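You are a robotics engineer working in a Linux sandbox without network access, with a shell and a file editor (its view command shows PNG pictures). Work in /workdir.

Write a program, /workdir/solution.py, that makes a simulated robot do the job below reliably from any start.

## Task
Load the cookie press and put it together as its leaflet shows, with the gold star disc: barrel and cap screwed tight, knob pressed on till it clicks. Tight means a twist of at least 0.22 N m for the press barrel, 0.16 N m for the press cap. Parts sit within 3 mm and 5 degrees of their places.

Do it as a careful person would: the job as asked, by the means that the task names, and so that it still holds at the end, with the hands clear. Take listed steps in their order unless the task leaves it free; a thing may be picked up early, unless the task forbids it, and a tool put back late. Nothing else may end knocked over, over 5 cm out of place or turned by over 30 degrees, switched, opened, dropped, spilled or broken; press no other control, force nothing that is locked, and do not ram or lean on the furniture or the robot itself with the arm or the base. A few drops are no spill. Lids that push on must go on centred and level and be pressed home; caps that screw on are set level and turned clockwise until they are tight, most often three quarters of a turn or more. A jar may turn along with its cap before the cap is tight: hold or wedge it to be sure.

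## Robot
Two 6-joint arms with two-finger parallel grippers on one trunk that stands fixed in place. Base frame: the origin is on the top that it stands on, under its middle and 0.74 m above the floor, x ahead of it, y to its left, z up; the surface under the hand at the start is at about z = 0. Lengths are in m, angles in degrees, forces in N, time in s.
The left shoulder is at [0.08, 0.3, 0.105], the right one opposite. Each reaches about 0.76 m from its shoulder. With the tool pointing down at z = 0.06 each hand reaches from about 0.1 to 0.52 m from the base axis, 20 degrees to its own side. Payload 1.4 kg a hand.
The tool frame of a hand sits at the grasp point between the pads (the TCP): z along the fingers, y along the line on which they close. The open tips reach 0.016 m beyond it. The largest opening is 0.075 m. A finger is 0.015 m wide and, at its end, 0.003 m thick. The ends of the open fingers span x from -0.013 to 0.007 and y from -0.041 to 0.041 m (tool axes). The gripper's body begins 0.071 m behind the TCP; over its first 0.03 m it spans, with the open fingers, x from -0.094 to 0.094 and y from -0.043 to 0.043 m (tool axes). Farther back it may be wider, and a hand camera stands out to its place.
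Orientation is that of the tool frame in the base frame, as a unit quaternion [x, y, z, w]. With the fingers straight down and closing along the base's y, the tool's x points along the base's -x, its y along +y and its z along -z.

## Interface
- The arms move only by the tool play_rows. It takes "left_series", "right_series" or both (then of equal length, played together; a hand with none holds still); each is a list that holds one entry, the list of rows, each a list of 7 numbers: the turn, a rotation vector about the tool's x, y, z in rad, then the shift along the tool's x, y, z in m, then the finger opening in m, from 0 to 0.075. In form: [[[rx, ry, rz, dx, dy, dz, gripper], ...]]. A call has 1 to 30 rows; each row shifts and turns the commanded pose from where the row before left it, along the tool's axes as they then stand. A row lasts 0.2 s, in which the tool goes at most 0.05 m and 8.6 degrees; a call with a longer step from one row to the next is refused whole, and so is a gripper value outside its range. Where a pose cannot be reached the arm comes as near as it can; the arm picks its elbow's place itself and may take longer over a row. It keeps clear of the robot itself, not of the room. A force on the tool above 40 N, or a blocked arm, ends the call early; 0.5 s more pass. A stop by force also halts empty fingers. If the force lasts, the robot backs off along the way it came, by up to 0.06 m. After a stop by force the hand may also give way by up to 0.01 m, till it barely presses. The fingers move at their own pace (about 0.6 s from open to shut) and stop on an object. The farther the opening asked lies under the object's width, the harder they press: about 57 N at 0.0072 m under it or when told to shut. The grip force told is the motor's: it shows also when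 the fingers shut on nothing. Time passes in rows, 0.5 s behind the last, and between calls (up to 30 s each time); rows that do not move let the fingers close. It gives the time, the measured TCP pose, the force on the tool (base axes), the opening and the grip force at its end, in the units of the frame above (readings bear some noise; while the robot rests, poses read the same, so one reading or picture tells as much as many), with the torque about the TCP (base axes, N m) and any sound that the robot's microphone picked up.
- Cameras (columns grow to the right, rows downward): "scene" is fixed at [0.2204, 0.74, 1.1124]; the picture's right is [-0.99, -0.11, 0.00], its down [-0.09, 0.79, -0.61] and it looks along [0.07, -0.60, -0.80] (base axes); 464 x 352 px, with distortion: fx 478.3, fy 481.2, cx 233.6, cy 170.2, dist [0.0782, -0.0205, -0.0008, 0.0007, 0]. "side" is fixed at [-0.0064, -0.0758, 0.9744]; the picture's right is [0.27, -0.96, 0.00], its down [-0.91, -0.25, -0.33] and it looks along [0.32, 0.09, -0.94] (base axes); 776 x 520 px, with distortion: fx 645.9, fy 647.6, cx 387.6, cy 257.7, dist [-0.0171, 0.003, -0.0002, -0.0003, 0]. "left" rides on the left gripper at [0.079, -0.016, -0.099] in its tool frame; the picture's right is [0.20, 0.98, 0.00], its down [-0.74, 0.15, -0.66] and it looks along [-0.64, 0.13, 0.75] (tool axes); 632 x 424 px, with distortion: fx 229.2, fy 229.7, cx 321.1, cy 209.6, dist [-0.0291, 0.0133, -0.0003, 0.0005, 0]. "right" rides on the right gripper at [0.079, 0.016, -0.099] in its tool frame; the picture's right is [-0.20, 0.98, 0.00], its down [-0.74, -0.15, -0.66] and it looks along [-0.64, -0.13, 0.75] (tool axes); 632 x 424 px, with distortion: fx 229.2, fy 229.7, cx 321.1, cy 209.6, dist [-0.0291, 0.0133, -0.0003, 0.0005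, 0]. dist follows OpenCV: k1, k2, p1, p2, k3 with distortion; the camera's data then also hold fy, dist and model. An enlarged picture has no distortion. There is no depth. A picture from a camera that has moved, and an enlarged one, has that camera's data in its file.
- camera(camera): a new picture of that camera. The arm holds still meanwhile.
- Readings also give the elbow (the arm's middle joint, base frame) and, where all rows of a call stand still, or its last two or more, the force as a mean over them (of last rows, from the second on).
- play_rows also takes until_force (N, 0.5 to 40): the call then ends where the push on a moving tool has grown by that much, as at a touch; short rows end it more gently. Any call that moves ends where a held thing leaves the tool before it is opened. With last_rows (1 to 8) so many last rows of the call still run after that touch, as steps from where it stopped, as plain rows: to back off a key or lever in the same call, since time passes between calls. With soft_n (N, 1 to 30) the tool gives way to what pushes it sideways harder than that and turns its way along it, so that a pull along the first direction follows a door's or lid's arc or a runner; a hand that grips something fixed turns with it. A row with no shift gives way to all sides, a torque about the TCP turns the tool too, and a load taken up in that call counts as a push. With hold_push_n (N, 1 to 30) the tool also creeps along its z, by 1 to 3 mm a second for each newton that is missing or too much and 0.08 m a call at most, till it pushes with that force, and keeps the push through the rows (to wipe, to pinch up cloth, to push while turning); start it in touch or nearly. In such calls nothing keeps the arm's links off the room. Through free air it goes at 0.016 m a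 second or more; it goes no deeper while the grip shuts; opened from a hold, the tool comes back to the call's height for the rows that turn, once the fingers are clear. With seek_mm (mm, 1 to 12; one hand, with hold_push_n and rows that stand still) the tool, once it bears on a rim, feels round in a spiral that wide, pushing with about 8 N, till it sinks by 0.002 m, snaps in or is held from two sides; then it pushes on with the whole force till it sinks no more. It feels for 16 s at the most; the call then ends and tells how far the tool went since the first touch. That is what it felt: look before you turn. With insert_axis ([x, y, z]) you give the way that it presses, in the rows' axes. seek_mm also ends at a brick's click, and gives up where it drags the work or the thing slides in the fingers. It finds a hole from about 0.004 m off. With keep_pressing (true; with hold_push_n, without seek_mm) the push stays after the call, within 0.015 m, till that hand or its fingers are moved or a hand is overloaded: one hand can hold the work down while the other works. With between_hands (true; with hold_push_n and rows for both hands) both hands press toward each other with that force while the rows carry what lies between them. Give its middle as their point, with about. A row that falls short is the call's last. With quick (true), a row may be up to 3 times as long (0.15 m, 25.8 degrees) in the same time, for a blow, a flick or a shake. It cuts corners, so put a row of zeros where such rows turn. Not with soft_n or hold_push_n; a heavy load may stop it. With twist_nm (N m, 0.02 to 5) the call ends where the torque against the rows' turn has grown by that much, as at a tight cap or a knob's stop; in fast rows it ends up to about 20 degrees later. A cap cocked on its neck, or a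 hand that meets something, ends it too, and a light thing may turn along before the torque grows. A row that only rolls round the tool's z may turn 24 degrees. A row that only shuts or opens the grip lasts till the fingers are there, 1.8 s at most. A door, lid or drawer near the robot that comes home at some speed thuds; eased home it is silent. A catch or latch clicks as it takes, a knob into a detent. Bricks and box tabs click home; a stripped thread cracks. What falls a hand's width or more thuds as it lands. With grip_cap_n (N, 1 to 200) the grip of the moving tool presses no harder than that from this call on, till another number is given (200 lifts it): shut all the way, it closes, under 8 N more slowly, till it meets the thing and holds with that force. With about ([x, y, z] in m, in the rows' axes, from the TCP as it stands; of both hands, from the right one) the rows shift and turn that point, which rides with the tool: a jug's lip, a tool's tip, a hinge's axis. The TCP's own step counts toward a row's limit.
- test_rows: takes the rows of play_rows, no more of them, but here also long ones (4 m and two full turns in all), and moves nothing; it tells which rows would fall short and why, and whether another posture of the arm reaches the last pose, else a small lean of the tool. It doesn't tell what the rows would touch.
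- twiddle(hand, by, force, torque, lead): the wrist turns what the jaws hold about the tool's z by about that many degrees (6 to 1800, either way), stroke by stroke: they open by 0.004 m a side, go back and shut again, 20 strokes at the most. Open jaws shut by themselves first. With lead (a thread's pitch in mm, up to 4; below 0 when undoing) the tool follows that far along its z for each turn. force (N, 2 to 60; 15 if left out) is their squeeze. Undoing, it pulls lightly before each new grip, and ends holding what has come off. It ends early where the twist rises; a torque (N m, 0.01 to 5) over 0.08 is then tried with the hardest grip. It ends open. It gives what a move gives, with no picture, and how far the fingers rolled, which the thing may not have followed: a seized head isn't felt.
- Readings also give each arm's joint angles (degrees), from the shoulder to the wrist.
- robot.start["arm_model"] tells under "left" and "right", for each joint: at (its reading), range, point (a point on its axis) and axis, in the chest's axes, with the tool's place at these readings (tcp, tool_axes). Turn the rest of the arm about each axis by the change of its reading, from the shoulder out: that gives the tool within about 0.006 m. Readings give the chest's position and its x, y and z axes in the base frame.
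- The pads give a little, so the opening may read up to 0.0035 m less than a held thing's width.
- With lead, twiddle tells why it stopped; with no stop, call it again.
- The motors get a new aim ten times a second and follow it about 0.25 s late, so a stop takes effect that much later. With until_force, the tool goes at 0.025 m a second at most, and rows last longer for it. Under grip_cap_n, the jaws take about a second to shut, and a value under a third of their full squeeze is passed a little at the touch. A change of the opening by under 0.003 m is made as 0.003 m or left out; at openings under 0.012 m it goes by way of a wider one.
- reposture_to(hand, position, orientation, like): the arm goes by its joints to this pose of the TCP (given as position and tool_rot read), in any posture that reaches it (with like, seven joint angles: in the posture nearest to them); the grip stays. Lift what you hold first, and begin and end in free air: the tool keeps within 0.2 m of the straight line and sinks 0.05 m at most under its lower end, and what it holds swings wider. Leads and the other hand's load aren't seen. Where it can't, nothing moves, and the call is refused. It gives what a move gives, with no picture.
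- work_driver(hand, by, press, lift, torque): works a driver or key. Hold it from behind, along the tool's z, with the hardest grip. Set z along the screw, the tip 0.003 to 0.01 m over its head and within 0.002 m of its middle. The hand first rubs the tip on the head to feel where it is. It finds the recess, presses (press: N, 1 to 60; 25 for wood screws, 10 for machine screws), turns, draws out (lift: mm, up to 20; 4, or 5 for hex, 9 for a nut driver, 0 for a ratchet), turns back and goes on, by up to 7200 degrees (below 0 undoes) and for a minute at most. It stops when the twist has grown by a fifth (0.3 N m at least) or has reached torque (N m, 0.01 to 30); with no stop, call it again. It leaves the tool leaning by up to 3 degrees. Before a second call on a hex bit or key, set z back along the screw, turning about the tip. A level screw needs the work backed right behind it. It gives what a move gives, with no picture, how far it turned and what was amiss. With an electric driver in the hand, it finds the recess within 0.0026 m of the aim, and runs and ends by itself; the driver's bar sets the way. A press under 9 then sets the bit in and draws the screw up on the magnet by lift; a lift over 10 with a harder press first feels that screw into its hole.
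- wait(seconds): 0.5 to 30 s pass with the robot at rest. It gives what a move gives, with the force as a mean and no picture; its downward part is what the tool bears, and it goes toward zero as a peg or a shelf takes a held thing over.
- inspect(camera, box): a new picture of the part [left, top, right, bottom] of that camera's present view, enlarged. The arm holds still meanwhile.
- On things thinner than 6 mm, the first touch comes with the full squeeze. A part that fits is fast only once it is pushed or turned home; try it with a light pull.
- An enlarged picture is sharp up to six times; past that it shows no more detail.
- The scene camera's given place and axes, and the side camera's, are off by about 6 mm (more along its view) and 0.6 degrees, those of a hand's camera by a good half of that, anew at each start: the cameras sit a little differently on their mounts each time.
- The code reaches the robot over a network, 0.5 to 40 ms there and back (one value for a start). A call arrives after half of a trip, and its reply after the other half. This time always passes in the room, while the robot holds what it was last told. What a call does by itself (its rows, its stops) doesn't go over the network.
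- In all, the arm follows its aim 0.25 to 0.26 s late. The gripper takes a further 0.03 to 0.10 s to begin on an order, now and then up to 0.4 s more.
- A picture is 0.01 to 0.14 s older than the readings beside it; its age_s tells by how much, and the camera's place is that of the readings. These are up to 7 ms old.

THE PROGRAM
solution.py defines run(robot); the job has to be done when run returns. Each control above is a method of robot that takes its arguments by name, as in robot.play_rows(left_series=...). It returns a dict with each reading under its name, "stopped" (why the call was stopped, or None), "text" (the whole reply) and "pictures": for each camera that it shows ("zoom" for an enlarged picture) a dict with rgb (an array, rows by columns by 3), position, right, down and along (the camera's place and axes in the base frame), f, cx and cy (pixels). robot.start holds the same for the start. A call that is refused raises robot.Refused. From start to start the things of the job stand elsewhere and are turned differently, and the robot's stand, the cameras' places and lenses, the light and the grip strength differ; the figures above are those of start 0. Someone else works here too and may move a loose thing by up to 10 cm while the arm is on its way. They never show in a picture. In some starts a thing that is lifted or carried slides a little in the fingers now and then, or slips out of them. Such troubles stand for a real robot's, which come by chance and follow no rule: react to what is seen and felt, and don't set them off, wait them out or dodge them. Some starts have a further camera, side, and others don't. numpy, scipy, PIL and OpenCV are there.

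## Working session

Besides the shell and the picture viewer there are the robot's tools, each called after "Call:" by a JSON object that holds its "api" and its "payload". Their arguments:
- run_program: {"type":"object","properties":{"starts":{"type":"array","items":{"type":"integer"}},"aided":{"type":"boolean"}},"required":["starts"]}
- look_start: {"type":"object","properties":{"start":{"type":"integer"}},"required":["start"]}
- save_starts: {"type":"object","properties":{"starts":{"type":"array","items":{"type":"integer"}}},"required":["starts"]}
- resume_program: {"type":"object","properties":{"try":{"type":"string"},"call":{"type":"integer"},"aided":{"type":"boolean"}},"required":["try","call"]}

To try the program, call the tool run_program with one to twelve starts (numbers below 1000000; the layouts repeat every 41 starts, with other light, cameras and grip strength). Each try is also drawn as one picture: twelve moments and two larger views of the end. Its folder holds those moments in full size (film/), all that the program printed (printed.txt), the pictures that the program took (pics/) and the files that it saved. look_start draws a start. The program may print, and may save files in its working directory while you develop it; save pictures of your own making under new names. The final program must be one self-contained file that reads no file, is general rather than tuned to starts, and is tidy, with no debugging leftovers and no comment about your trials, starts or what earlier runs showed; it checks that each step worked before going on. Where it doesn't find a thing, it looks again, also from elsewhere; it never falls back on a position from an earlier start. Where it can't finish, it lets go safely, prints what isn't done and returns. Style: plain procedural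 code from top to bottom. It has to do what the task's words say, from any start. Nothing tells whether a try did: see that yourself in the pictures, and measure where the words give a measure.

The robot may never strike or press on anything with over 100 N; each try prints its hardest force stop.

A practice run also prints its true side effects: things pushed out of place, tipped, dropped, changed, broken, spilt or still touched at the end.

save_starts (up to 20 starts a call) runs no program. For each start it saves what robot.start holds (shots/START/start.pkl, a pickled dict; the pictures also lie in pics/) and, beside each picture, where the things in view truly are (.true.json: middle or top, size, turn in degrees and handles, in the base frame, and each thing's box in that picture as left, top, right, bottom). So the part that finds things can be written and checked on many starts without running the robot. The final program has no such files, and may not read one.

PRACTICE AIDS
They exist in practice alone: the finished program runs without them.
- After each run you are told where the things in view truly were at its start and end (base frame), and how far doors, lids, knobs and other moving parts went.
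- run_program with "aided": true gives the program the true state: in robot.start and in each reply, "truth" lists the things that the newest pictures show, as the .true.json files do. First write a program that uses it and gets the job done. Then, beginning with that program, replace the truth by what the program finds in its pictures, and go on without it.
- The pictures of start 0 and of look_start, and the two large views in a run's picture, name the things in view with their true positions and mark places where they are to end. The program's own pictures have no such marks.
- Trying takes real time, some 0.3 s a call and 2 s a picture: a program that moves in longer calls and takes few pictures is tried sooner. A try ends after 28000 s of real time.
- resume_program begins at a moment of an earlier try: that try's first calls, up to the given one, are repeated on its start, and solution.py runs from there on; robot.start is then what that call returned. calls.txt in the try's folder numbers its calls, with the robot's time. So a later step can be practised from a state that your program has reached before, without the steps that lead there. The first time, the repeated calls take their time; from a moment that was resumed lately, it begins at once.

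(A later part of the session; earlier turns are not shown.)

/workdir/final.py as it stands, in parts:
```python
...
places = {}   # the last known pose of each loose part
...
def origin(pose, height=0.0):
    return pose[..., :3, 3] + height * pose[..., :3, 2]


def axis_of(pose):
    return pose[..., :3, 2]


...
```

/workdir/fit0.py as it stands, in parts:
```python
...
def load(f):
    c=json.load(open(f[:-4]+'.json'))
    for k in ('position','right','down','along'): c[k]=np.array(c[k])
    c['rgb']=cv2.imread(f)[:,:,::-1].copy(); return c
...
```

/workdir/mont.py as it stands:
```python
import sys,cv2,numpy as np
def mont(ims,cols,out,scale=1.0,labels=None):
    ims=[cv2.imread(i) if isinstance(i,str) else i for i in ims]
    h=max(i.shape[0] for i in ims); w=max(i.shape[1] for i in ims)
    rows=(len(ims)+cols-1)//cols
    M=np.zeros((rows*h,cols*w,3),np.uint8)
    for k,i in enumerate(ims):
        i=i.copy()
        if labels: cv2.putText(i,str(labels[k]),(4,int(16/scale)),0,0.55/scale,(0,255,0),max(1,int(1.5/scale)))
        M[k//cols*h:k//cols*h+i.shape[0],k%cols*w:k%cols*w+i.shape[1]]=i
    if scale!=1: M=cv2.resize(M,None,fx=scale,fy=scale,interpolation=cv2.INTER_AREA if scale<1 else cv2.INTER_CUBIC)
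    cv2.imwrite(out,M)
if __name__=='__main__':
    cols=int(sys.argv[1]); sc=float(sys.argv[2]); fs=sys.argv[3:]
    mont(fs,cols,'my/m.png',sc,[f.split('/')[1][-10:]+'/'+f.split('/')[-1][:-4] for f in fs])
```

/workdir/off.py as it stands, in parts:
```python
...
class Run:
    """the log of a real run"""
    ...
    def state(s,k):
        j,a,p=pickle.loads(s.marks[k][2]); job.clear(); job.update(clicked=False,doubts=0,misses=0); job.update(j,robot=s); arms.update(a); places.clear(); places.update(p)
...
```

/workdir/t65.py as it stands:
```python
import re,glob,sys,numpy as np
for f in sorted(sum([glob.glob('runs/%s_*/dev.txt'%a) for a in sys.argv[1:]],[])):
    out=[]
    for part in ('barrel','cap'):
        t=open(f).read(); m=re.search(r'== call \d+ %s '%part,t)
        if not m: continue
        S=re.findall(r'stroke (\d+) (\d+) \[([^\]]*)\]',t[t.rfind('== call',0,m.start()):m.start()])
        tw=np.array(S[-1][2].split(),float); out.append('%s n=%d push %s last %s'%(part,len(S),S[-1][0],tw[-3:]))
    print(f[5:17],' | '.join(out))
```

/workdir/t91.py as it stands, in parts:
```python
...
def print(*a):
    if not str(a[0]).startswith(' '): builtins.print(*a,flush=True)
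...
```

Call:
{"api": "run_program", "payload": {"starts": [117,158,112,113,114,115,116,118,119,120]}}

```text
start 117: the program ran to its end; ended at 1129 s after 988 calls; force stops 0; side effects: none; picture: runs/081_start117/film.png
truly, at the start (base frame, m): cookie press foot middle [0.313, -0.174, 0.017], turned -91.0 degrees; gold star disc middle [0.291, -0.029, 0.02], turned -91.0 degrees; brown dough round middle [0.138, -0.064, 0.012], turned -55.0 degrees; cream dough round middle [0.341, 0.058, 0.022], turned -115.0 degrees; pink dough round middle [0.418, -0.28, 0.017], turned 90.0 degrees; press plunger middle [0.425, -0.542, 0.012], turned 161.0 degrees; orange stop collar middle [0.3, -0.43, 0.017], turned -90.0 degrees; press barrel middle [0.219, -0.205, 0.026], turned 94.0 degrees; press cap middle [0.314, -0.359, 0.018], turned 5.0 degrees; plunger knob middle [0.223, -0.43, 0.025], turned 144.0 degrees; press parts board middle [0.305, -0.38, 0.005], turned -90.0 degrees; dough board middle [0.292, 0.011, 0.009], turned -91.0 degrees; black cross disc middle [0.373, -0.031, 0.02], turned -91.0 degrees; silver sun disc middle [0.209, -0.028, 0.02], turned -91.0 degrees; yellow t-shirt middle [0.097, -0.994, 0.026], its own corners (two of the hem, then the upper outer ends) [[-0.017, -1.015, 0.002], [0.064, -1.015, 0.001], [0.115, -0.937, 0.004], [0.101, -0.999, 0.027]], the middle of its top edge [0.008, -0.959, 0.004], 23% lying open
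truly, at the end (base frame, m): cookie press foot middle [0.297, -0.173, 0.017], turned -143.0 degrees; gold star disc middle [0.297, -0.172, 0.022], turned 169.0 degrees; brown dough round middle [0.298, -0.173, 0.036], turned -70.0 degrees; cream dough round middle [0.297, -0.174, 0.06], turned -139.0 degrees; pink dough round middle [0.298, -0.172, 0.084], turned 37.0 degrees; press plunger middle [0.297, -0.173, 0.137], turned -38.0 degrees; orange stop collar middle [0.297, -0.173, 0.142], turned -33.0 degrees; press barrel middle [0.297, -0.173, 0.076], turned -20.0 degrees; press cap middle [0.297, -0.173, 0.127], turned -126.0 degrees; plunger knob middle [0.297, -0.173, 0.183], turned -68.0 degrees; press parts board middle [0.305, -0.38, 0.005], turned -90.0 degrees; cookie press leaflet middle [0.569, -0.137, 0.133], turned -92.0 degrees; silver sun disc middle [0.209, -0.028, 0.02], turned -91.0 degrees; black cross disc middle [0.373, -0.031, 0.02], turned -91.0 degrees; dough board middle [0.292, 0.011, 0.009], turned -91.0 degrees
[543] trouble: the plunger is nowhere to be seen
[988] the cookie press is loaded and put together

start 158: the program ran to its end; ended at 1069 s after 942 calls; force stops 0; side effects: none; picture: runs/081_start158/film.png
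truly, at the start (base frame, m): cookie press foot middle [0.313, -0.174, 0.017], turned -91.0 degrees; gold star disc middle [0.291, -0.029, 0.02], turned -91.0 degrees; brown dough round middle [0.138, -0.064, 0.012], turned -55.0 degrees; cream dough round middle [0.341, 0.058, 0.022], turned -115.0 degrees; pink dough round middle [0.418, -0.28, 0.017], turned 90.0 degrees; press plunger middle [0.425, -0.542, 0.012], turned 161.0 degrees; orange stop collar middle [0.3, -0.43, 0.017], turned -90.0 degrees; press barrel middle [0.219, -0.205, 0.026], turned 94.0 degrees; press cap middle [0.314, -0.359, 0.018], turned 5.0 degrees; plunger knob middle [0.223, -0.43, 0.025], turned 144.0 degrees; press parts board middle [0.305, -0.38, 0.005], turned -90.0 degrees; dough board middle [0.292, 0.011, 0.009], turned -91.0 degrees; black cross disc middle [0.373, -0.031, 0.02], turned -91.0 degrees; silver sun disc middle [0.209, -0.028, 0.02], turned -91.0 degrees; yellow t-shirt middle [0.097, -0.994, 0.026], its own corners (two of the hem, then the upper outer ends) [[-0.017, -1.015, 0.002], [0.064, -1.015, 0.001], [0.115, -0.937, 0.004], [0.101, -0.999, 0.027]], the middle of its top edge [0.008, -0.959, 0.004], 23% lying open
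truly, at the end (base frame, m): cookie press foot middle [0.304, -0.175, 0.017], turned -130.0 degrees; gold star disc middle [0.303, -0.176, 0.022], turned -149.0 degrees; brown dough round middle [0.304, -0.175, 0.036], turned -41.0 degrees; cream dough round middle [0.304, -0.176, 0.06], turned -155.0 degrees; pink dough round middle [0.304, -0.175, 0.084], turned 50.0 degrees; press plunger middle [0.303, -0.176, 0.137], turned -48.0 degrees; orange stop collar middle [0.304, -0.176, 0.142], turned -25.0 degrees; press barrel middle [0.304, -0.175, 0.076], turned -10.0 degrees; press cap middle [0.304, -0.175, 0.127], turned -129.0 degrees; plunger knob middle [0.303, -0.176, 0.183], turned -61.0 degrees; press parts board middle [0.305, -0.38, 0.005], turned -90.0 degrees; cookie press leaflet middle [0.569, -0.137, 0.133], turned -92.0 degrees; silver sun disc middle [0.207, -0.028, 0.02], turned -91.0 degrees; black cross disc middle [0.371, -0.032, 0.02], turned -91.0 degrees
[355] trouble: the brown dough is not in the fingers
[356] trouble: the brown dough is not in the fingers
[942] the cookie press is loaded and put together

start 112: the program ran to its end; ended at 866 s after 813 calls; force stops 1, the hardest at 40 N; side effects: none; picture: runs/081_start112/film.png
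truly, at the start (base frame, m): cookie press foot middle [0.283, 0.013, 0.017], turned 152.0 degrees; gold star disc middle [0.305, 0.18, 0.02], turned -90.0 degrees; brown dough round middle [0.463, 0.301, 0.012], turned -65.0 degrees; cream dough round middle [0.305, 0.26, 0.022], turned -90.0 degrees; pink dough round middle [0.222, 0.263, 0.022], turned -173.0 degrees; press plunger middle [0.221, -0.128, 0.052], turned 154.0 degrees; orange stop collar middle [0.3, -0.23, 0.017], turned -90.0 degrees; press barrel middle [0.131, -0.078, 0.026], turned -17.0 degrees; press cap middle [0.311, -0.166, 0.018], turned -171.0 degrees; plunger knob middle [0.334, -0.29, 0.015], turned -180.0 degrees; black cross disc middle [0.387, 0.18, 0.02], turned -90.0 degrees; dough board middle [0.305, 0.22, 0.009], turned -90.0 degrees; press parts board middle [0.305, -0.18, 0.005], turned -90.0 degrees; silver sun disc middle [0.223, 0.18, 0.02], turned -90.0 degrees; cookie press leaflet middle [0.556, 0.0, 0.133], turned -90.0 degrees
truly, at the end (base frame, m): cookie press foot middle [0.275, 0.024, 0.017], turned 125.0 degrees; gold star disc middle [0.275, 0.023, 0.022], turned -158.0 degrees; brown dough round middle [0.275, 0.025, 0.036], turned -116.0 degrees; cream dough round middle [0.275, 0.025, 0.06], turned -114.0 degrees; pink dough round middle [0.276, 0.025, 0.084], turned 161.0 degrees; press plunger middle [0.275, 0.024, 0.137], turned 168.0 degrees; orange stop collar middle [0.275, 0.025, 0.142], turned -76.0 degrees; press barrel middle [0.275, 0.024, 0.076], turned 93.0 degrees; press cap middle [0.275, 0.024, 0.127], turned 17.0 degrees; plunger knob middle [0.275, 0.024, 0.183], turned -170.0 degrees; dough board middle [0.305, 0.22, 0.009],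 turned -90.0 degrees; silver sun disc middle [0.223, 0.18, 0.02], turned -90.0 degrees; press parts board middle [0.305, -0.18, 0.005], turned -90.0 degrees; black cross disc middle [0.387, 0.18, 0.02], turned -90.0 degrees
[813] the cookie press is loaded and put together

start 113: the program ran to its end; ended at 914 s after 839 calls; force stops 0; side effects: none; picture: runs/081_start113/film.png
truly, at the start (base frame, m): cookie press foot middle [0.265, -0.16, 0.017], turned 149.0 degrees; gold star disc middle [0.305, -0.02, 0.02], turned -90.0 degrees; brown dough round middle [0.222, 0.147, 0.012], turned -17.0 degrees; cream dough round middle [0.345, 0.06, 0.022], turned 16.0 degrees; pink dough round middle [0.423, 0.143, 0.012], turned -98.0 degrees; press plunger middle [0.291, -0.267, 0.042], turned -106.0 degrees; orange stop collar middle [0.333, -0.417, 0.017], turned -100.0 degrees; press barrel middle [0.387, -0.11, 0.026], turned 145.0 degrees; press cap middle [0.26, -0.428, 0.018], turned -72.0 degrees; plunger knob middle [0.361, -0.494, 0.015], turned 5.0 degrees; press parts board middle [0.305, -0.38, 0.005], turned -90.0 degrees; dough board middle [0.305, 0.02, 0.009], turned -90.0 degrees; black cross disc middle [0.387, -0.02, 0.02], turned -90.0 degrees; silver sun disc middle [0.223, -0.02, 0.02], turned -90.0 degrees; yellow t-shirt middle [0.097, -0.994, 0.026], its own corners (two of the hem, then the upper outer ends) [[-0.017, -1.015, 0.002], [0.064, -1.015, 0.001], [0.115, -0.937, 0.004], [0.101, -0.999, 0.027]], the middle of its top edge [0.008, -0.959, 0.004], 23% lying open
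truly, at the end (base frame, m): cookie press foot middle [0.277, -0.156, 0.017], turned 113.0 degrees; gold star disc middle [0.277, -0.154, 0.022], turned -139.0 degrees; brown dough round middle [0.277, -0.156, 0.036], turned -54.0 degrees; cream dough round middle [0.277, -0.156, 0.06], turned 0.0 degrees; pink dough round middle [0.277, -0.157, 0.084], turned -131.0 degrees; press plunger middle [0.277, -0.156, 0.137], turned -69.0 degrees; orange stop collar middle [0.277, -0.156, 0.142], turned -21.0 degrees; press barrel middle [0.277, -0.156, 0.076], turned -28.0 degrees; press cap middle [0.277, -0.156, 0.127], turned -172.0 degrees; plunger knob middle [0.277, -0.156, 0.183], turned 141.0 degrees; press parts board middle [0.305, -0.38, 0.005], turned -90.0 degrees; cookie press leaflet middle [0.577, -0.148, 0.133], turned -88.0 degrees; silver sun disc middle [0.223, -0.02, 0.02], turned -90.0 degrees; dough board middle [0.305, 0.02, 0.009], turned -90.0 degrees; black cross disc middle [0.387, -0.02, 0.02], turned -90.0 degrees
[839] the cookie press is loaded and put together

start 114: the program ran to its end; ended at 958 s after 878 calls; force stops 0; side effects: none; picture: runs/081_start114/film.png
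truly, at the start (base frame, m): cookie press foot middle [0.335, -0.089, 0.017], turned 98.0 degrees; gold star disc middle [0.355, 0.08, 0.02], turned -90.0 degrees; brown dough round middle [0.236, 0.218, 0.018], turned 136.0 degrees; cream dough round middle [0.371, 0.159, 0.022], turned 167.0 degrees; pink dough round middle [0.521, 0.19, 0.012], turned 172.0 degrees; press plunger middle [0.408, -0.386, 0.042], turned -118.0 degrees; orange stop collar middle [0.396, -0.289, 0.017], turned -172.0 degrees; press barrel middle [0.236, -0.292, 0.034], turned 91.0 degrees; press cap middle [0.318, -0.245, 0.018], turned 62.0 degrees; plunger knob middle [0.479, -0.164, 0.015], turned 93.0 degrees; press parts board middle [0.355, -0.28, 0.005], turned -90.0 degrees; dough board middle [0.355, 0.12, 0.009], turned -90.0 degrees; black cross disc middle [0.437, 0.08, 0.02], turned -90.0 degrees; silver sun disc middle [0.273, 0.08, 0.02], turned -90.0 degrees; cookie press leaflet middle [0.619, -0.064, 0.133], turned -90.0 degrees
truly, at the end (base frame, m): cookie press foot middle [0.335, -0.066, 0.017], turned 24.0 degrees; gold star disc middle [0.334, -0.066, 0.022], turned -166.0 degrees; brown dough round middle [0.335, -0.066, 0.036], turned -34.0 degrees; cream dough round middle [0.336, -0.067, 0.06], turned 102.0 degrees; pink dough round middle [0.336, -0.066, 0.084], turned 108.0 degrees; press plunger middle [0.335, -0.067, 0.137], turned -98.0 degrees; orange stop collar middle [0.336, -0.067, 0.142], turned -101.0 degrees; press barrel middle [0.335, -0.066, 0.076], turned 179.0 degrees; press cap middle [0.335, -0.066, 0.127], turned -104.0 degrees; plunger knob middle [0.335, -0.067, 0.183], turned 135.0 degrees; press parts board middle [0.355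, -0.28, 0.005], turned -90.0 degrees; dough board middle [0.355, 0.12, 0.009], turned -90.0 degrees; silver sun disc middle [0.273, 0.08, 0.02], turned -90.0 degrees; black cross disc middle [0.437, 0.08, 0.02], turned -90.0 degrees
[878] the cookie press is loaded and put together

start 115: the program ran to its end; ended at 943 s after 854 calls; force stops 0; side effects: none; picture: runs/081_start115/film.png
truly, at the start (base frame, m): cookie press foot middle [0.256, 0.004, 0.017], turned -114.0 degrees; gold star disc middle [0.307, 0.178, 0.02], turned -91.0 degrees; brown dough round middle [0.241, 0.355, 0.012], turned 67.0 degrees; cream dough round middle [0.309, 0.258, 0.022], turned -91.0 degrees; pink dough round middle [0.254, 0.112, 0.012], turned -42.0 degrees; press plunger middle [0.136, -0.21, 0.042], turned 74.0 degrees; orange stop collar middle [0.31, -0.228, 0.017], turned 83.0 degrees; press barrel middle [0.411, -0.053, 0.026], turned 145.0 degrees; press cap middle [0.268, -0.149, 0.018], turned 2.0 degrees; plunger knob middle [0.367, -0.321, 0.015], turned 161.0 degrees; black cross disc middle [0.389, 0.177, 0.02], turned -91.0 degrees; dough board middle [0.308, 0.218, 0.009], turned -91.0 degrees; press parts board middle [0.305, -0.18, 0.005], turned -90.0 degrees; silver sun disc middle [0.225, 0.18, 0.02], turned -91.0 degrees; cookie press leaflet middle [0.577, 0.02, 0.133], turned -90.0 degrees
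truly, at the end (base frame, m): cookie press foot middle [0.246, 0.011, 0.017], turned -158.0 degrees; gold star disc middle [0.246, 0.011, 0.022], turned -175.0 degrees; brown dough round middle [0.246, 0.01, 0.036], turned -52.0 degrees; cream dough round middle [0.246, 0.01, 0.06], turned -149.0 degrees; pink dough round middle [0.245, 0.01, 0.084], turned -26.0 degrees; press plunger middle [0.246, 0.01, 0.137], turned 105.0 degrees; orange stop collar middle [0.246, 0.011, 0.142], turned 149.0 degrees; press barrel middle [0.246, 0.011, 0.076], turned -16.0 degrees; press cap middle [0.246, 0.011, 0.127], turned 175.0 degrees; plunger knob middle [0.246, 0.01, 0.183], turned -122.0 degrees; dough board middle [0.308, 0.218, 0.009], turned -91.0 degrees; silver sun disc middle [0.225, 0.18, 0.02], turned -91.0 degrees; black cross disc middle [0.389, 0.177, 0.02], turned -91.0 degrees; press parts board middle [0.305, -0.18, 0.005], turned -90.0 degrees; yellow t-shirt middle [0.097, -0.794, 0.026], its own corners (two of the hem, then the upper outer ends) [[-0.017, -0.815, 0.002], [0.064, -0.815, 0.001], [0.115, -0.737, 0.004], [0.101, -0.799, 0.027]], the middle of its top edge [0.008, -0.759, 0.004], 23% lying open
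[854] the cookie press is loaded and put together

start 116: the program ran to its end; ended at 880 s after 831 calls; force stops 0; side effects: none; picture: runs/081_start116/film.png
truly, at the start (base frame, m): cookie press foot middle [0.34, -0.192, 0.017], turned 155.0 degrees; gold star disc middle [0.309, -0.028, 0.02], turned -82.0 degrees; brown dough round middle [0.212, 0.099, 0.017], turned 17.0 degrees; cream dough round middle [0.298, 0.051, 0.022], turned -82.0 degrees; pink dough round middle [0.322, -0.095, 0.012], turned 5.0 degrees; press plunger middle [0.449, -0.485, 0.042], turned 25.0 degrees; orange stop collar middle [0.3, -0.43, 0.017], turned -90.0 degrees; press barrel middle [0.186, -0.457, 0.034], turned 111.0 degrees; press cap middle [0.3, -0.345, 0.018], turned -90.0 degrees; plunger knob middle [0.415, -0.331, 0.025], turned 16.0 degrees; press parts board middle [0.305, -0.38, 0.005], turned -90.0 degrees; cookie press leaflet middle [0.557, -0.197, 0.133], turned -90.0 degrees; black cross disc middle [0.39, -0.016, 0.02], turned -82.0 degrees; dough board middle [0.303, 0.012, 0.009], turned -82.0 degrees; silver sun disc middle [0.228, -0.04, 0.02], turned -82.0 degrees
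truly, at the end (base frame, m): cookie press foot middle [0.329, -0.183, 0.017], turned 124.0 degrees; gold star disc middle [0.329, -0.183, 0.022], turned -147.0 degrees; cream dough round middle [0.33, -0.182, 0.06], turned -129.0 degrees; pink dough round middle [0.33, -0.183, 0.084], turned 12.0 degrees; press plunger middle [0.329, -0.183, 0.137], turned 73.0 degrees; orange stop collar middle [0.329, -0.184, 0.142], turned -14.0 degrees; press barrel middle [0.329, -0.183, 0.076], turned 60.0 degrees; press cap middle [0.329, -0.183, 0.127], turned 145.0 degrees; plunger knob middle [0.329, -0.183, 0.183], turned 88.0 degrees; press parts board middle [0.305, -0.38, 0.005], turned -90.0 degrees; cookie press leaflet middle [0.557, -0.197, 0.133], turned -90.0 degrees; silver sun disc middle [0.228, -0.04, 0.02], turned -82.0 degrees; black cross disc middle [0.39, -0.016, 0.02], turned -82.0 degrees
truly, parts that move: white pizza box right side turns from 90 (shut) to 0 (open) degrees: 0 at the start, 0 to 0 on the way, 0 at the end
[831] the cookie press is loaded and put together

start 118: the program ran to its end; ended at 1046 s after 980 calls; force stops 0; side effects: none; picture: runs/081_start118/film.png
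truly, at the start (base frame, m): cookie press foot middle [0.332, -0.073, 0.017], turned -51.0 degrees; gold star disc middle [0.355, 0.08, 0.02], turned -90.0 degrees; brown dough round middle [0.516, 0.21, 0.012], turned 115.0 degrees; cream dough round middle [0.355, 0.16, 0.022], turned -90.0 degrees; pink dough round middle [0.342, 0.225, 0.012], turned 161.0 degrees; press plunger middle [0.444, -0.169, 0.042], turned 93.0 degrees; orange stop collar middle [0.333, -0.323, 0.017], turned -127.0 degrees; press barrel middle [0.313, -0.16, 0.026], turned 68.0 degrees; press cap middle [0.314, -0.253, 0.018], turned -89.0 degrees; plunger knob middle [0.48, -0.013, 0.015], turned 71.0 degrees; press parts board middle [0.32, -0.288, 0.005], turned -89.0 degrees; dough board middle [0.355, 0.12, 0.009], turned -90.0 degrees; black cross disc middle [0.437, 0.08, 0.02], turned -90.0 degrees; silver sun disc middle [0.273, 0.08, 0.02], turned -90.0 degrees; cookie press leaflet middle [0.627, -0.082, 0.133], turned -90.0 degrees
truly, at the end (base frame, m): cookie press foot middle [0.333, -0.061, 0.017], turned -95.0 degrees; gold star disc middle [0.333, -0.061, 0.022], turned -147.0 degrees; brown dough round middle [0.334, -0.061, 0.036], turned 67.0 degrees; cream dough round middle [0.333, -0.061, 0.06], turned -119.0 degrees; pink dough round middle [0.333, -0.061, 0.084], turned 175.0 degrees; press plunger middle [0.333, -0.06, 0.137], turned 102.0 degrees; orange stop collar middle [0.333, -0.061, 0.142], turned -107.0 degrees; press barrel middle [0.333, -0.061, 0.076], turned 118.0 degrees; press cap middle [0.333, -0.061, 0.127], turned 68.0 degrees; plunger knob middle [0.333, -0.06, 0.183], turned 80.0 degrees; press parts board middle [0.32, -0.288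, 0.005], turned -89.0 degrees; dough board middle [0.355, 0.12, 0.009], turned -90.0 degrees; silver sun disc middle [0.273, 0.08, 0.02], turned -90.0 degrees; black cross disc middle [0.437, 0.08, 0.02], turned -90.0 degrees
[248] trouble: the barrel is not in the fingers
[248] trouble: the barrel is not in the fingers
[980] the cookie press is loaded and put together

start 119: the program ran to its end; ended at 964 s after 919 calls; force stops 0; side effects: none; picture: runs/081_start119/film.png
truly, at the start (base frame, m): cookie press foot middle [0.336, 0.014, 0.017], turned -153.0 degrees; gold star disc middle [0.355, 0.18, 0.02], turned -90.0 degrees; brown dough round middle [0.272, 0.293, 0.022], turned -44.0 degrees; cream dough round middle [0.355, 0.26, 0.022], turned -90.0 degrees; pink dough round middle [0.483, 0.091, 0.012], turned 65.0 degrees; press plunger middle [0.257, -0.25, 0.052], turned -129.0 degrees; orange stop collar middle [0.35, -0.23, 0.017], turned -90.0 degrees; press barrel middle [0.379, -0.308, 0.026], turned -22.0 degrees; press cap middle [0.338, -0.131, 0.018], turned -107.0 degrees; plunger knob middle [0.454, -0.118, 0.025], turned -130.0 degrees; dough board middle [0.355, 0.22, 0.009], turned -90.0 degrees; black cross disc middle [0.437, 0.18, 0.02], turned -90.0 degrees; press parts board middle [0.355, -0.18, 0.005], turned -90.0 degrees; silver sun disc middle [0.273, 0.18, 0.02], turned -90.0 degrees; cookie press leaflet middle [0.623, 0.067, 0.133], turned -89.0 degrees
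truly, at the end (base frame, m): cookie press foot middle [0.32, 0.018, 0.017], turned 164.0 degrees; gold star disc middle [0.321, 0.018, 0.022], turned -163.0 degrees; brown dough round middle [0.32, 0.017, 0.036], turned -117.0 degrees; cream dough round middle [0.321, 0.017, 0.06], turned -115.0 degrees; pink dough round middle [0.32, 0.017, 0.084], turned 27.0 degrees; press plunger middle [0.321, 0.018, 0.137], turned -108.0 degrees; orange stop collar middle [0.32, 0.018, 0.142], turned -78.0 degrees; press barrel middle [0.32, 0.018, 0.076], turned 151.0 degrees; press cap middle [0.32, 0.018, 0.127], turned 87.0 degrees; plunger knob middle [0.321, 0.018, 0.183], turned -80.0 degrees; dough board middle [0.355, 0.22, 0.009], turned -90.0 degrees; silver sun disc middle [0.273, 0.18, 0.02], turned -90.0 degrees; press parts board middle [0.355, -0.18, 0.005], turned -90.0 degrees; black cross disc middle [0.437, 0.18, 0.02], turned -90.0 degrees; yellow t-shirt middle [0.147, -0.794, 0.026], its own corners (two of the hem, then the upper outer ends) [[0.033, -0.815, 0.002], [0.114, -0.815, 0.001], [0.165, -0.737, 0.004], [0.151, -0.799, 0.027]], the middle of its top edge [0.058, -0.759, 0.004], 23% lying open
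[919] the cookie press is loaded and put together

start 120: the program ran to its end; ended at 983 s after 911 calls; force stops 0; side effects: none; picture: runs/081_start120/film.png
truly, at the start (base frame, m): cookie press foot middle [0.336, 0.05, 0.017], turned -178.0 degrees; gold star disc middle [0.34, 0.176, 0.02], turned -89.0 degrees; brown dough round middle [0.307, -0.056, 0.012], turned 3.0 degrees; cream dough round middle [0.339, 0.256, 0.022], turned -89.0 degrees; pink dough round middle [0.417, 0.293, 0.022], turned 98.0 degrees; press plunger middle [0.38, -0.317, 0.042], turned 21.0 degrees; orange stop collar middle [0.35, -0.23, 0.017], turned -90.0 degrees; press barrel middle [0.433, -0.219, 0.036], turned -113.0 degrees; press cap middle [0.323, -0.144, 0.018], turned 45.0 degrees; plunger knob middle [0.26, -0.238, 0.025], turned 149.0 degrees; dough board middle [0.34, 0.216, 0.009], turned -89.0 degrees; black cross disc middle [0.422, 0.177, 0.02], turned -89.0 degrees; press parts board middle [0.355, -0.18, 0.005], turned -90.0 degrees; silver sun disc middle [0.258, 0.175, 0.02], turned -89.0 degrees; cookie press leaflet middle [0.629, 0.055, 0.133], turned -90.0 degrees
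truly, at the end (base frame, m): cookie press foot middle [0.328, 0.062, 0.017], turned 150.0 degrees; gold star disc middle [0.327, 0.061, 0.022], turned -132.0 degrees; brown dough round middle [0.327, 0.062, 0.036], turned 10.0 degrees; cream dough round middle [0.328, 0.061, 0.06], turned -116.0 degrees; pink dough round middle [0.327, 0.061, 0.084], turned 57.0 degrees; press plunger middle [0.327, 0.062, 0.137], turned 68.0 degrees; orange stop collar middle [0.328, 0.061, 0.142], turned -78.0 degrees; press barrel middle [0.328, 0.062, 0.076], turned -39.0 degrees; press cap middle [0.328, 0.062, 0.127], turned -125.0 degrees; plunger knob middle [0.327, 0.062, 0.183], turned 144.0 degrees; dough board middle [0.34, 0.216, 0.009], turned -89.0 degrees; silver sun disc middle [0.258, 0.175, 0.02], turned -89.0 degrees; press parts board middle [0.355, -0.18, 0.005], turned -90.0 degrees; black cross disc middle [0.422, 0.177, 0.02], turned -89.0 degrees; yellow t-shirt middle [0.147, -0.794, 0.026], its own corners (two of the hem, then the upper outer ends) [[0.033, -0.815, 0.002], [0.114, -0.815, 0.001], [0.165, -0.737, 0.004], [0.151, -0.799, 0.027]], the middle of its top edge [0.058, -0.759, 0.004], 23% lying open
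[911] the cookie press is loaded and put together
```

```bash
cd /workdir && grep -n -B6 -A8 "force\|stopped" runs/081_start112/dev.txt | grep -v "left the tool" | grep -n -i -B7 -A7 "force" | cut -c1-260 | head -60; echo ----; grep -n -B3 -A14 "nowhere" runs/081_start117/dev.txt | cut -c1-170; echo ---; grep -n -B8 -A10 "not in the fingers" runs/081_start158/dev.txt | cut -c1-170; python3 t65.py 081
```

```text
45---
46-173-  aim 201.0 [ -0.02  -0.68 -11.12] 0.14
47-174-  press cap 0.59 [274.46  20.7    0.24] [ 0.29 -0.45]
48-175-  aim 201.0 [ 2.27  1.57 -1.12] 0.61
49-176-  press cap 0.59 [273.82  21.     0.45] [ 0.46 -0.61]
50-177-  aim 201.0 [-0.5 -0.7  0.4] 0.17
51-178-  lower 18.0 [ -0.96  -0.9  -13.85] [ 0.47  0.58 -1.85  0.02 -0.04  0.01] 0.0
52:179:  [797] stopped in row 5 (left hand): the force on the tool passed its limit at 40 N (the readings are from after the stop); the commanded pose is now the measured one | heard: snap / stops so far: 1, the hardest at 40 N / stopped in row 5 (left hand): 
53-180-  click at 10 True [ 0.  0. -0.  0. -0.  0.]
54-181-  lower 19.0 [  0.26   1.83 -17.43] [ 0.2  -0.32 -0.4   0.03 -0.02 -0.01] 0.0
55-182-  height knob [272.18  23.15   1.18] rest 0.62 0.34 [0. 0.] part 0.80 0.13 [0. 0.]
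56-183-== call 811 knob cpu 88
57-184-the cookie press is loaded and put together
58-185-== call 813 end cpu 89
----
99-== call 497 pink dough cpu 72
100-  plan plunger ('right', [1.0, -14.0, 149.0, 48.0, -26.0, 86.0], 68, 28) -2.3 0
101-  see plunger 0.13 [24.2  12.57  0.57] 5.0
102:trouble: the plunger is nowhere to be seen
103-  plan plunger ('right', [1.0, -14.0, 149.0, 48.0, -26.0, 86.0], 68, 28) -2.1 0
104-  see plunger 0.1 [17.74 -3.58  2.52] 3.9
105-  found plunger [ 420.41 -499.47   21.66] [ 0.08 -0.97 -0.24] 0.59
106-  plan plunger None inf 0
107-  plan plunger ('right', [-44.0, 44.0, 70.0, 66.0, -17.0, 44.0], 90, 28) 14.2 0
108-  see plunger 0.65 [ 2.75 -4.3  -2.65] 0.8
109-  see plunger 0.66 [0.95 1.54 0.38] 0.3
110-  held plunger 0.62 [26.84 -0.59  8.88] [-1. -0. -0.] was [27.17 -1.05  8.03] gap 9.9
111-  lower 12.0 [ 0.73 -0.35 -8.44] [ 0.05 -0.69 -3.54 -0.07 -0.13 -0.07] 0.0
112-  stood plunger 0.67 [ 166.15 -220.8    20.7 ] [-0.16  0.96 -0.24]
113-  plan plunger ('right', [76.0, 16.0, 127.0, 67.0, 18.0, -18.0], 68, 28) 0.1 0
114-  see plunger 0.63 [ 0.31  0.18 -2.05] 1.0
115-  see plunger 0.65 [ 0.54 -0.2  -1.55] 1.1
116-  held plunger 0.6 [27.27 -0.44 17.66] [-0.94 -0.01 -0.34] was [25.69 -0.36 17.98] gap 9.9
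---
49-== call 339 barrel cpu 61
50-  plan brown dough ('right', [76.0, -14.0, 138.0, 32.0, 11.0, 27.0], 24, 22) 3.3 0
51-  see brown dough 0.81 [-0.67  0.59  0.96] 0.3
52-  see brown dough 0.76 [ 0.82 -0.35 -0.26] 0.0
53-  [352] stopped in row 1 (right hand): the held thing left the tool; the commanded pose is now the measured one | stopped in row 1 (right hand): the held thing left th
54-  held brown dough 0.19 [ 3.43  1.3  25.03] [-0.42 -0.04 -0.91] was [ 8.59 -0.57 28.05] gap 36.5
55-  held brown dough 0.19 [ 3.43  1.3  25.03] [-0.42 -0.04 -0.91] was [ 8.59 -0.57 28.05] gap 36.5
56-  held brown dough 0.26 [-17.8  -14.56  29.44] [ 0.45  0.29 -0.84] was [ 8.59 -0.57 28.05] gap 36.5
57:trouble: the brown dough is not in the fingers
58-  held brown dough 0.22 [ 13.72 -16.    31.44] [-0.55  0.18 -0.81] was [ 8.59 -0.57 28.05] gap 36.5
59-  held brown dough 0.22 [ 13.72 -16.    31.44] [-0.55  0.18 -0.81] was [ 8.59 -0.57 28.05] gap 36.5
60-  held brown dough 0.34 [ 3.39 29.46 22.36] [-0.75 -0.53 -0.4 ] was [ 8.59 -0.57 28.05] gap 36.5
61:trouble: the brown dough is not in the fingers
62-  found brown dough [142.3  -62.33  -4.16] [-0.03 -0.04  1.  ] 0.64
63-  plan brown dough ('left', [-78.0, 5.0, 127.0, 11.0, 1.0, 5.0], 38, 22) 3.4 0
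64-  see brown dough 0.68 [-4.94 -6.17 -0.57] 3.2
65-  see brown dough 0.64 [0.54 0.85 0.67] 0.1
66-  [379] stopped in row 1 (left hand): the held thing left the tool; the commanded pose is now the measured one | stopped in row 1 (left hand): the held thing left the 
67-  held brown dough 0.66 [12.34  0.6  23.82] [-0.6   0.01 -0.8 ] was [13.11 -1.25 25.06] gap 37.1
68-  press mouth 0.7 [ 306.62 -175.83    3.03] [ 0.32 -0.38]
69-  aim 143 [ 1.23 -1.24 -6.35] 0.19
70-  press mouth 0.64 [ 306.11 -176.09    3.26] [ 0.25 -0.44]
71-  aim 143 [-0.08 -0.42 -1.14] 0.21
081_start112 barrel n=5 push 22 last [0.33 0.38 0.48] | cap n=5 push 18 last [0.21 0.34 0.37]
081_start113 barrel n=7 push 26 last [0.74] | cap n=5 push 18 last [0.26 0.38 0.31]
081_start114 barrel n=6 push 22 last [0.46 0.44] | cap n=6 push 22 last [0.51]
081_start115 barrel n=6 push 26 last [0.65] | cap n=5 push 18 last [0.34 0.36 0.47]
081_start116 barrel n=6 push 26 last [0.6] | cap n=5 push 18 last [0.22 0.35 0.46]
081_start117 barrel n=6 push 26 last [0.41 0.44] | cap n=5 push 18 last [0.26 0.36 0.45]
081_start118 barrel n=6 push 22 last [0.4  0.51] | cap n=5 push 18 last [0.26 0.42 0.38]
081_start119 barrel n=6 push 26 last [0.43 0.5 ] | cap n=5 push 18 last [0.3  0.38 0.52]
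081_start120 barrel n=6 push 22 last [0.59] | cap n=5 push 18 last [0.32 0.28 0.49]
081_start158 barrel n=6 push 22 last [0.44 0.48] | cap n=5 push 18 last [0.34 0.39 0.38]
```

```bash
cd /workdir && cat src/g_knob.py; grep -h "stroke" runs/081_start11[2-4]/dev.txt | cut -c1-150
```

```text
# ---------------------------------------------------------------- the knob

PINCH_HEIGHT, PIN_HEIGHT, KNOB_HEIGHT = 158.5, 178.0, 188.0 + LIFT
PIN_LEANS = (24, 31, 38, 45, 52)


def approaches(hand, height, leans, rises):
    """Poses, in the frame of the press, for taking hold of its axis at this height; their costs."""
    grasps = (spin(Z, ROLLS) @ grasp_poses(height, np.array(leans))[:, None]).reshape(-1, 4, 4)
    tools = places["foot"] @ grasps
    stages = [shift(rise * Z) @ tools @ shift(-back * Z) for rise in rises for back in (0, STAND_OFF)]
    costs = posture_costs(hand, stages, 36)
    return grasps, costs + job["failures"] * job["random"].uniform(0, 0.3, len(tools))


def cheapest(grasps, costs):
    if np.isinf(costs.min()):
        raise Trouble("there is no way to get at the press")
    return grasps[costs.argmin()]


def plan_pinch():
    """The left hand's hold on the rod that leaves the right hand the most room for pin and knob."""
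    pinches, costs = approaches("left", PINCH_HEIGHT, (82, 90), (0,))
    for k in np.flatnonzero(np.isfinite(costs)):
        arms["left"]["post"] = joints_for("left", places["foot"] @ pinches[k])
        costs[k] += approaches("right", PIN_HEIGHT, PIN_LEANS, (0, LIFT))[1].min()
        costs[k] += 2 * approaches("right", KNOB_HEIGHT, (31, 38), (0, 33))[1].min()
    arms["left"]["post"] = posture("left", PARKED)
    return cheapest(pinches, costs)


def close_in(hand, grasp, shape, width, force):
    """Bring the fingers to a pose in the frame of the press, looking on the way, and shut them."""
    for distance in (HALF_WAY, 0):
        look_at_press(hand, shape, 3)
        slide(hand, places["foot"] @ grasp @ shift(-distance * Z), 1.0, 6)
    set_fingers(hand, 0, force)
    if not -4 < arms[hand]["gap"] - width < 4:
        raise Trouble(f"the plunger is not in the {hand} hand's fingers")


def hold_plunger_up(pinch):
    """The right hand lifts the plunger by its pin, and the left pinches the rod above the collar."""
    pin = cheapest(*approaches("right", PIN_HEIGHT, PIN_LEANS, (0, LIFT)))
    arms["left"]["post"] = joints_for("left", places["foot"] @ pinch @ shift(-STAND_OFF * Z))
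    travel("left", arms["left"]["post"])
    approach("right", places["foot"] @ pin, 30)
    close_in("right", pin, (CAP, COLLAR, ROD), 7.5, 30)
    slide("right", shift(LIFT * Z) @ tool_pose("right"), 1.0, 5)
    close_in("left", pinch, (CAP,), 10.8, 200)
    relax("left")
    arms["left"]["post"], job["free"] = arms["left"]["joints"], ("right",)
    job["stack"]["plunger"] += LIFT
    set_press(places["foot"])
    relax("right")
    set_fingers("right", 30)
    draw_back("right")


def let_go_of_rod():
    relax("left")
    set_fingers("left", 36)
    arms["left"]["post"], job["free"] = posture("left", PARKED), HANDS
    job["stack"]["plunger"] = STEPS["plunger"][0]
    draw_back("left")


def press_home(hand):
    """Push the held knob down, harder and harder, till it is heard to click.
    Without that sound it is lifted off again, unless it turns out to be fast."""
    joints, point = arms[hand]["joints"], origin(held_pose(hand))
    for force in range(4, 40, 3):
        if job["clicked"] or drive(hand, [pushing(hand, joints, point, -force * Z)], 3):
            break
    print("  click at", force - 3, job["clicked"], load_at(hand, point))  # DEV
    relax(hand)
    if not job["clicked"] and comes_off(hand, 24):
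        raise Trouble("the knob did not click")


def fit_knob(name):
    """Pressing the knob on would crush the dough, so the left hand takes the push off the plunger."""
    for _ in range(6):
        set_fingers("left", 36)
        pinch = plan_pinch()
        if name not in places:
            search(name)
        arms["left"]["post"], job["free"] = joints_for("left", places["foot"] @ pinch), ("right",)
        is_ready = origin(places[name])[2] < 100 and plan_fitting(name) is not None
        if is_ready:
            break
        arms["left"]["post"], job["free"] = posture("left", PARKED), HANDS
        stand_up(name)
    else:
        raise Trouble("the right hand can't get at the knob")
    hold_plunger_up(pinch)
    press_home(set_on(name))
    job["stack"][name] = STEPS[name][0]
    let_go_of_rod()
    lower("right", tool_pose("right"), LIFT)
    release("right")
    draw_back("right")
    if not abs(height_over_seat("right", name)) < 3.5:
        print("the knob clicked, but is not seen at its height")
  stroke 22 0 [0.07 0.13 0.05 0.03 0.03 0.04] [-0.03  0.55 -4.38] 95
  stroke 22 0 [0.02 0.1  0.1  0.1  0.1  0.05 0.01] [-0.43 -1.72 -4.38] 221
  stroke 22 0 [0.1  0.09 0.05 0.08 0.03 0.01 0.03] [ 0.1  -0.5  -4.99] 346
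  stroke 22 0 [0.13 0.09 0.09 0.03 0.07 0.06 0.03] [-0.65 -0.44 -4.65] 471
  stroke 22 4 [0.09 0.12 0.1  0.07 0.33 0.38 0.48] [-6.52  4.58 -4.01] 574
  stroke 18 0 [0.02 0.05 0.06 0.06] [ 1.58  1.07 -2.89] 75
  stroke 18 0 [0.08 0.11 0.1  0.09 0.16 0.15 0.12 0.07] [ 2.03  2.72 -3.71] 199
  stroke 18 0 [0.11 0.1  0.12 0.07 0.16 0.16 0.08 0.  ] [ 2.14  2.21 -3.21] 324
  stroke 18 0 [0.18 0.14 0.06 0.14 0.04 0.08 0.09 0.11] [ 2.26  2.17 -3.49] 448
  stroke 18 7 [0.07 0.1  0.1  0.21 0.34 0.37] [-0.2   2.92 -3.74] 541
  stroke 22 0 [0.11 0.13 0.08 0.11] [-1.47  0.03 -7.34] 54
  stroke 22 0 [0.12 0.09 0.07 0.07 0.11 0.12] [-4.14  2.   -7.66] 154
  stroke 22 0 [0.19 0.13 0.12 0.12 0.08 0.05 0.02] [-1.87  3.78 -8.27] 254
  stroke 22 0 [0.08 0.12 0.09 0.09 0.1  0.02] [-2.86  1.27 -7.48] 360
  stroke 22 0 [ 0.2   0.2   0.13  0.11  0.16  0.11  0.06 -0.07] [-2.12  4.   -8.13] 465
  stroke 22 0 [0.07 0.11 0.13 0.07 0.33 0.28 0.35] [ 4.8   4.19 -7.82] 568
  stroke 26 18 [0.74] [-4.75  3.48 -8.45] 580
  stroke 18 0 [0.06 0.08 0.06 0.05 0.03 0.01] [-1.05 -1.84 -2.7 ] 105
  stroke 18 0 [0.09 0.07 0.07 0.09 0.06 0.09 0.09] [-2.34 -0.74 -3.79] 230
  stroke 18 0 [0.11 0.11 0.09 0.1  0.09 0.03 0.08] [-1.82 -3.1  -3.6 ] 354
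  stroke 18 0 [0.12 0.14 0.11 0.14 0.08 0.13 0.12 0.07 0.04] [-2.03 -0.93 -3.58] 479
  stroke 18 12 [0.13 0.13 0.13 0.26 0.38 0.31] [-1.44 -0.49 -2.69] 542
  stroke 22 0 [0.07 0.12 0.15 0.07] [-0.54 -0.06 -4.63] 65
  stroke 22 0 [0.16 0.19 0.11 0.13 0.13 0.11 0.1  0.1  0.08] [-0.73  2.11 -5.94] 189
  stroke 22 0 [0.21 0.17 0.18 0.14 0.12 0.09 0.11 0.06 0.03] [-2.83  1.49 -6.1 ] 315
  stroke 22 0 [ 0.14  0.11  0.14  0.07  0.1   0.13  0.1  -0.02] [-0.64  1.47 -5.35] 440
  stroke 22 0 [0.11 0.08 0.13 0.05 0.07 0.2  0.49 0.46] [ 3.21  6.66 -5.78] 563
  stroke 22 20 [0.46 0.44] [-3.84  3.81 -7.98] 585
  stroke 18 0 [ 0.09  0.1   0.03  0.04 -0.04] [-1.48 -0.8  -0.59] 80
  stroke 18 0 [ 0.14  0.12  0.11  0.07  0.07  0.02 -0.07 -0.11] [-2.27  1.37 -1.53] 206
  stroke 18 0 [ 0.13  0.09  0.08  0.1   0.02 -0.04 -0.07] [-1.98  0.73 -1.87] 326
  stroke 18 0 [ 0.12  0.06  0.07  0.04 -0.   -0.08 -0.07] [-0.62 -0.99 -1.44] 452
  stroke 18 2 [0.15 0.1  0.09 0.13 0.14 0.24 0.19 0.25 0.42] [-5.39  7.79 -1.6 ] 564
  stroke 22 23 [0.51] [-1.79 -0.3  -4.15] 576
```

```bash
cd /workdir && python3 - <<'EOF'
import pickle,numpy as np
L=pickle.load(open('runs/081_start112/log.pkl','rb'))
for c,k,kw,r in L['plays']:
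    if 786<=c<=803:
        h='left' if 'left_series' in kw else 'right'; S=np.array(kw[h+'_series'][0])
        print(c,h,len(S),(S[:,3:6].sum(0)*1000).round(1),'L',r['left_ft_force'],r['left_position'],'R',r['right_ft_force'],r['right_position'],r.get('heard'))
print([r['text'] for c,k,kw,r in L['plays'] if c==797][0][:900])
EOF
sed -n 1,12p runs/081_start117/dev.txt | cut -c1-200; python3 - <<'EOF'
import sys; sys.path.insert(0,'/workdir')
from off import *
r=Run('081_start117'); r.state(0); print({k:(origin(p).round().tolist(),axis_of(p).round(2).tolist()) for k,p in places.items()})
EOF
```

```text
786 right 1 [ 0.3  0.1 -0.9] L [0.4, -0.5, -0.9] [0.2807, 0.0233, 0.1592] R [-0.3, -1.4, -3.1] [0.2722, 0.0272, 0.2354] None
787 right 1 [ 0.6  0.3 -0.5] L [0.2, 0.5, -1.2] [0.2808, 0.0233, 0.1592] R [1.1, 0.7, 1.0] [0.272, 0.0266, 0.2359] None
790 right 3 [2.4 0.6 3.7] L [0.6, 0.2, 0.0] [0.281, 0.0234, 0.1582] R [3.8, 4.4, 5.2] [0.2704, 0.0254, 0.2321] None
791 right 3 [3.  0.1 4.5] L [-0.8, 0.3, -0.8] [0.2809, 0.0233, 0.1582] R [0.9, 1.2, 1.2] [0.2709, 0.0253, 0.2251] None
792 right 3 [3.  0.1 4.5] L [-0.3, 0.1, -0.8] [0.2806, 0.0236, 0.1569] R [1.2, 2.1, 2.4] [0.2709, 0.0252, 0.2232] None
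793 right 1 [1.  0.  1.5] L [0.2, -0.2, -0.9] [0.2806, 0.0237, 0.1565] R [1.4, 1.8, 4.5] [0.2706, 0.0254, 0.2228] None
794 right 5 [11.7  3.   3.8] L [-0.3, -0.1, -0.9] [0.2805, 0.0234, 0.1564] R [-1.9, -0.8, 0.9] [0.2704, 0.025, 0.2217] None
795 right 5 [10.8  1.5  6. ] L [-0.2, -0.9, -0.8] [0.2805, 0.0234, 0.1564] R [0.7, 0.5, 8.3] [0.2698, 0.025, 0.2212] None
796 right 5 [10.6  1.4  5.9] L [0.4, 0.9, -0.8] [0.2805, 0.0234, 0.1563] R [0.7, 0.8, 9.4] [0.2695, 0.0248, 0.2205] None
797 right 5 [10.4  1.4  5.8] L [0.2, 1.4, 0.1] [0.2813, 0.0235, 0.1588] R [-0.4, -0.5, 0.4] [0.2697, 0.0268, 0.2224] snap
798 left 1 [0. 0. 0.] L [0.1, 0.2, 0.2] [0.2814, 0.0236, 0.1588] R [-0.7, 0.7, -1.0] [0.269, 0.0273, 0.2224] None
799 left 2 [0. 0. 0.] L [1.0, -0.1, -0.7] [0.2814, 0.0236, 0.1588] R [0.2, 1.9, -0.7] [0.2688, 0.0275, 0.2225] None
800 left 5 [  0.3   0.4 -45.1] L [0.2, -1.6, 0.0] [0.2744, 0.0663, 0.1608] R [0.1, 0.4, 0.1] [0.2687, 0.0276, 0.2225] None
801 right 3 [3.  0.6 4.8] L [0.4, -2.2, -1.0] [0.2745, 0.0662, 0.1608] R [0.7, 2.0, 1.2] [0.2689, 0.0302, 0.2164] None
802 right 3 [3.2 0.  4.7] L [0.8, -1.8, -0.3] [0.2745, 0.0662, 0.1608] R [2.7, 2.2, 0.6] [0.2686, 0.0306, 0.2092] None
803 right 3 [3.2 0.  4.7] L [1.1, -0.5, 0.0] [0.2745, 0.0662, 0.1608] R [1.0, 1.2, 2.5] [0.2686, 0.0305, 0.2053] None
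time: 843.3
left_position: [0.2813, 0.0235, 0.1588]
left_tool_rot: [0.448, 0.546, -0.456, 0.542]
left_ft_force: [0.2, 1.4, 0.1]
left_wrist_torque: [0.03, 0.03, 0.02]
left_finger_gap: 0.0097
left_grasp_force: 52.4
left_joint angles: [30.5, -15.0, 0.0, 157.6, -52.9, 40.9, 0.9]
left_elbow: [0.0181, 0.324, 0.3599]
right_position: [0.2697, 0.0268, 0.2224]
right_tool_rot: [-0.599, 0.74, 0.193, 0.237]
right_ft_force: [-0.4, -0.5, 0.4]
right_wrist_torque: [0.02, 0.02, 0.06]
right_finger_gap: 0.037
right_grasp_force: 52.2
right_joint angles: [53.5, 6.9, 0.0, 78.8, 61.2, 76.0, -20.3]
right_elbow: [0.091, -0.258, 0.367]
right joints allow a turn about the tool's z of: [140.0, -100.0]
chest position: [-0.0, -0.0, 0.1051]
chest axes: [[1.0, 0.0, 0.0], [0.0, 1.0, 0.0], [0.0, 0.0, 1.0]]
heard: snap
stops so far: 1, the hardest at 40 N
stopped in row 5 (left hand): the force on the tool passed its limit
== call 128 surveyed cpu 45
  plan gold disc ('right', [50.0, 21.0, 98.0, 50.0, -0.0, 2.0], 10, 8) 2.9 0
  see gold disc 0.8 [1.35 1.74 0.31] 0.2
  see gold disc 0.76 [ 0.5  -0.51 -0.18] 0.1
  press foot 0.8 [ 313.38 -172.9     0.15] [-0.21 -0.29]
  aim 48 [ 2.59 -0.22 -8.07] 0.59
  press foot 0.81 [ 313.61 -173.05    0.15] [-0.25 -0.16]
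  aim 48 [ 1.26 -0.3   0.21] 0.17
  press foot 0.81 [ 313.49 -173.2     0.08] [-0.24 -0.16]
  aim 37.92810199615992 [ 1.18 -0.43 -9.95] 0.17
  press foot 0.78 [ 314.23 -174.11    0.2 ] [-0.17 -0.24]
  aim 37.92810199615992 [ 0.64 -0.13  0.  ] 0.31
{'cap': ([313.0, -359.0, 9.0], [0.01, -0.0, 1.0]), 'gold disc': ([288.0, -31.0, 20.0], [0.02, 0.02, 1.0]), 'foot': ([313.0, -175.0, 0.0], [0.0, 0.0, 1.0]), 'collar': ([300.0, -429.0, 9.0], [0.01, -0.0, 1.0]), 'pink dough': ([417.0, -284.0, 6.0], [0.01, 0.34, 0.94]), 'brown dough': ([138.0, -65.0, 0.0], [0.0, 0.0, 1.0]), 'cream dough': ([340.0, 58.0, 10.0], [-0.0, 0.0, 1.0]), 'barrel': ([222.0, -258.0, 28.0], [-0.08, 1.0, -0.04]), 'knob': ([223.0, -429.0, 11.0], [0.0, -0.03, 1.0]), 'plunger': ([219.0, -156.0, 25.0], [0.09, -0.99, -0.08]), 'black disc': ([370.0, -33.0, 21.0], [0.02, 0.02, 1.0]), 'silver disc': ([209.0, -30.0, 16.0], [0.0, 0.01, 1.0])}
```

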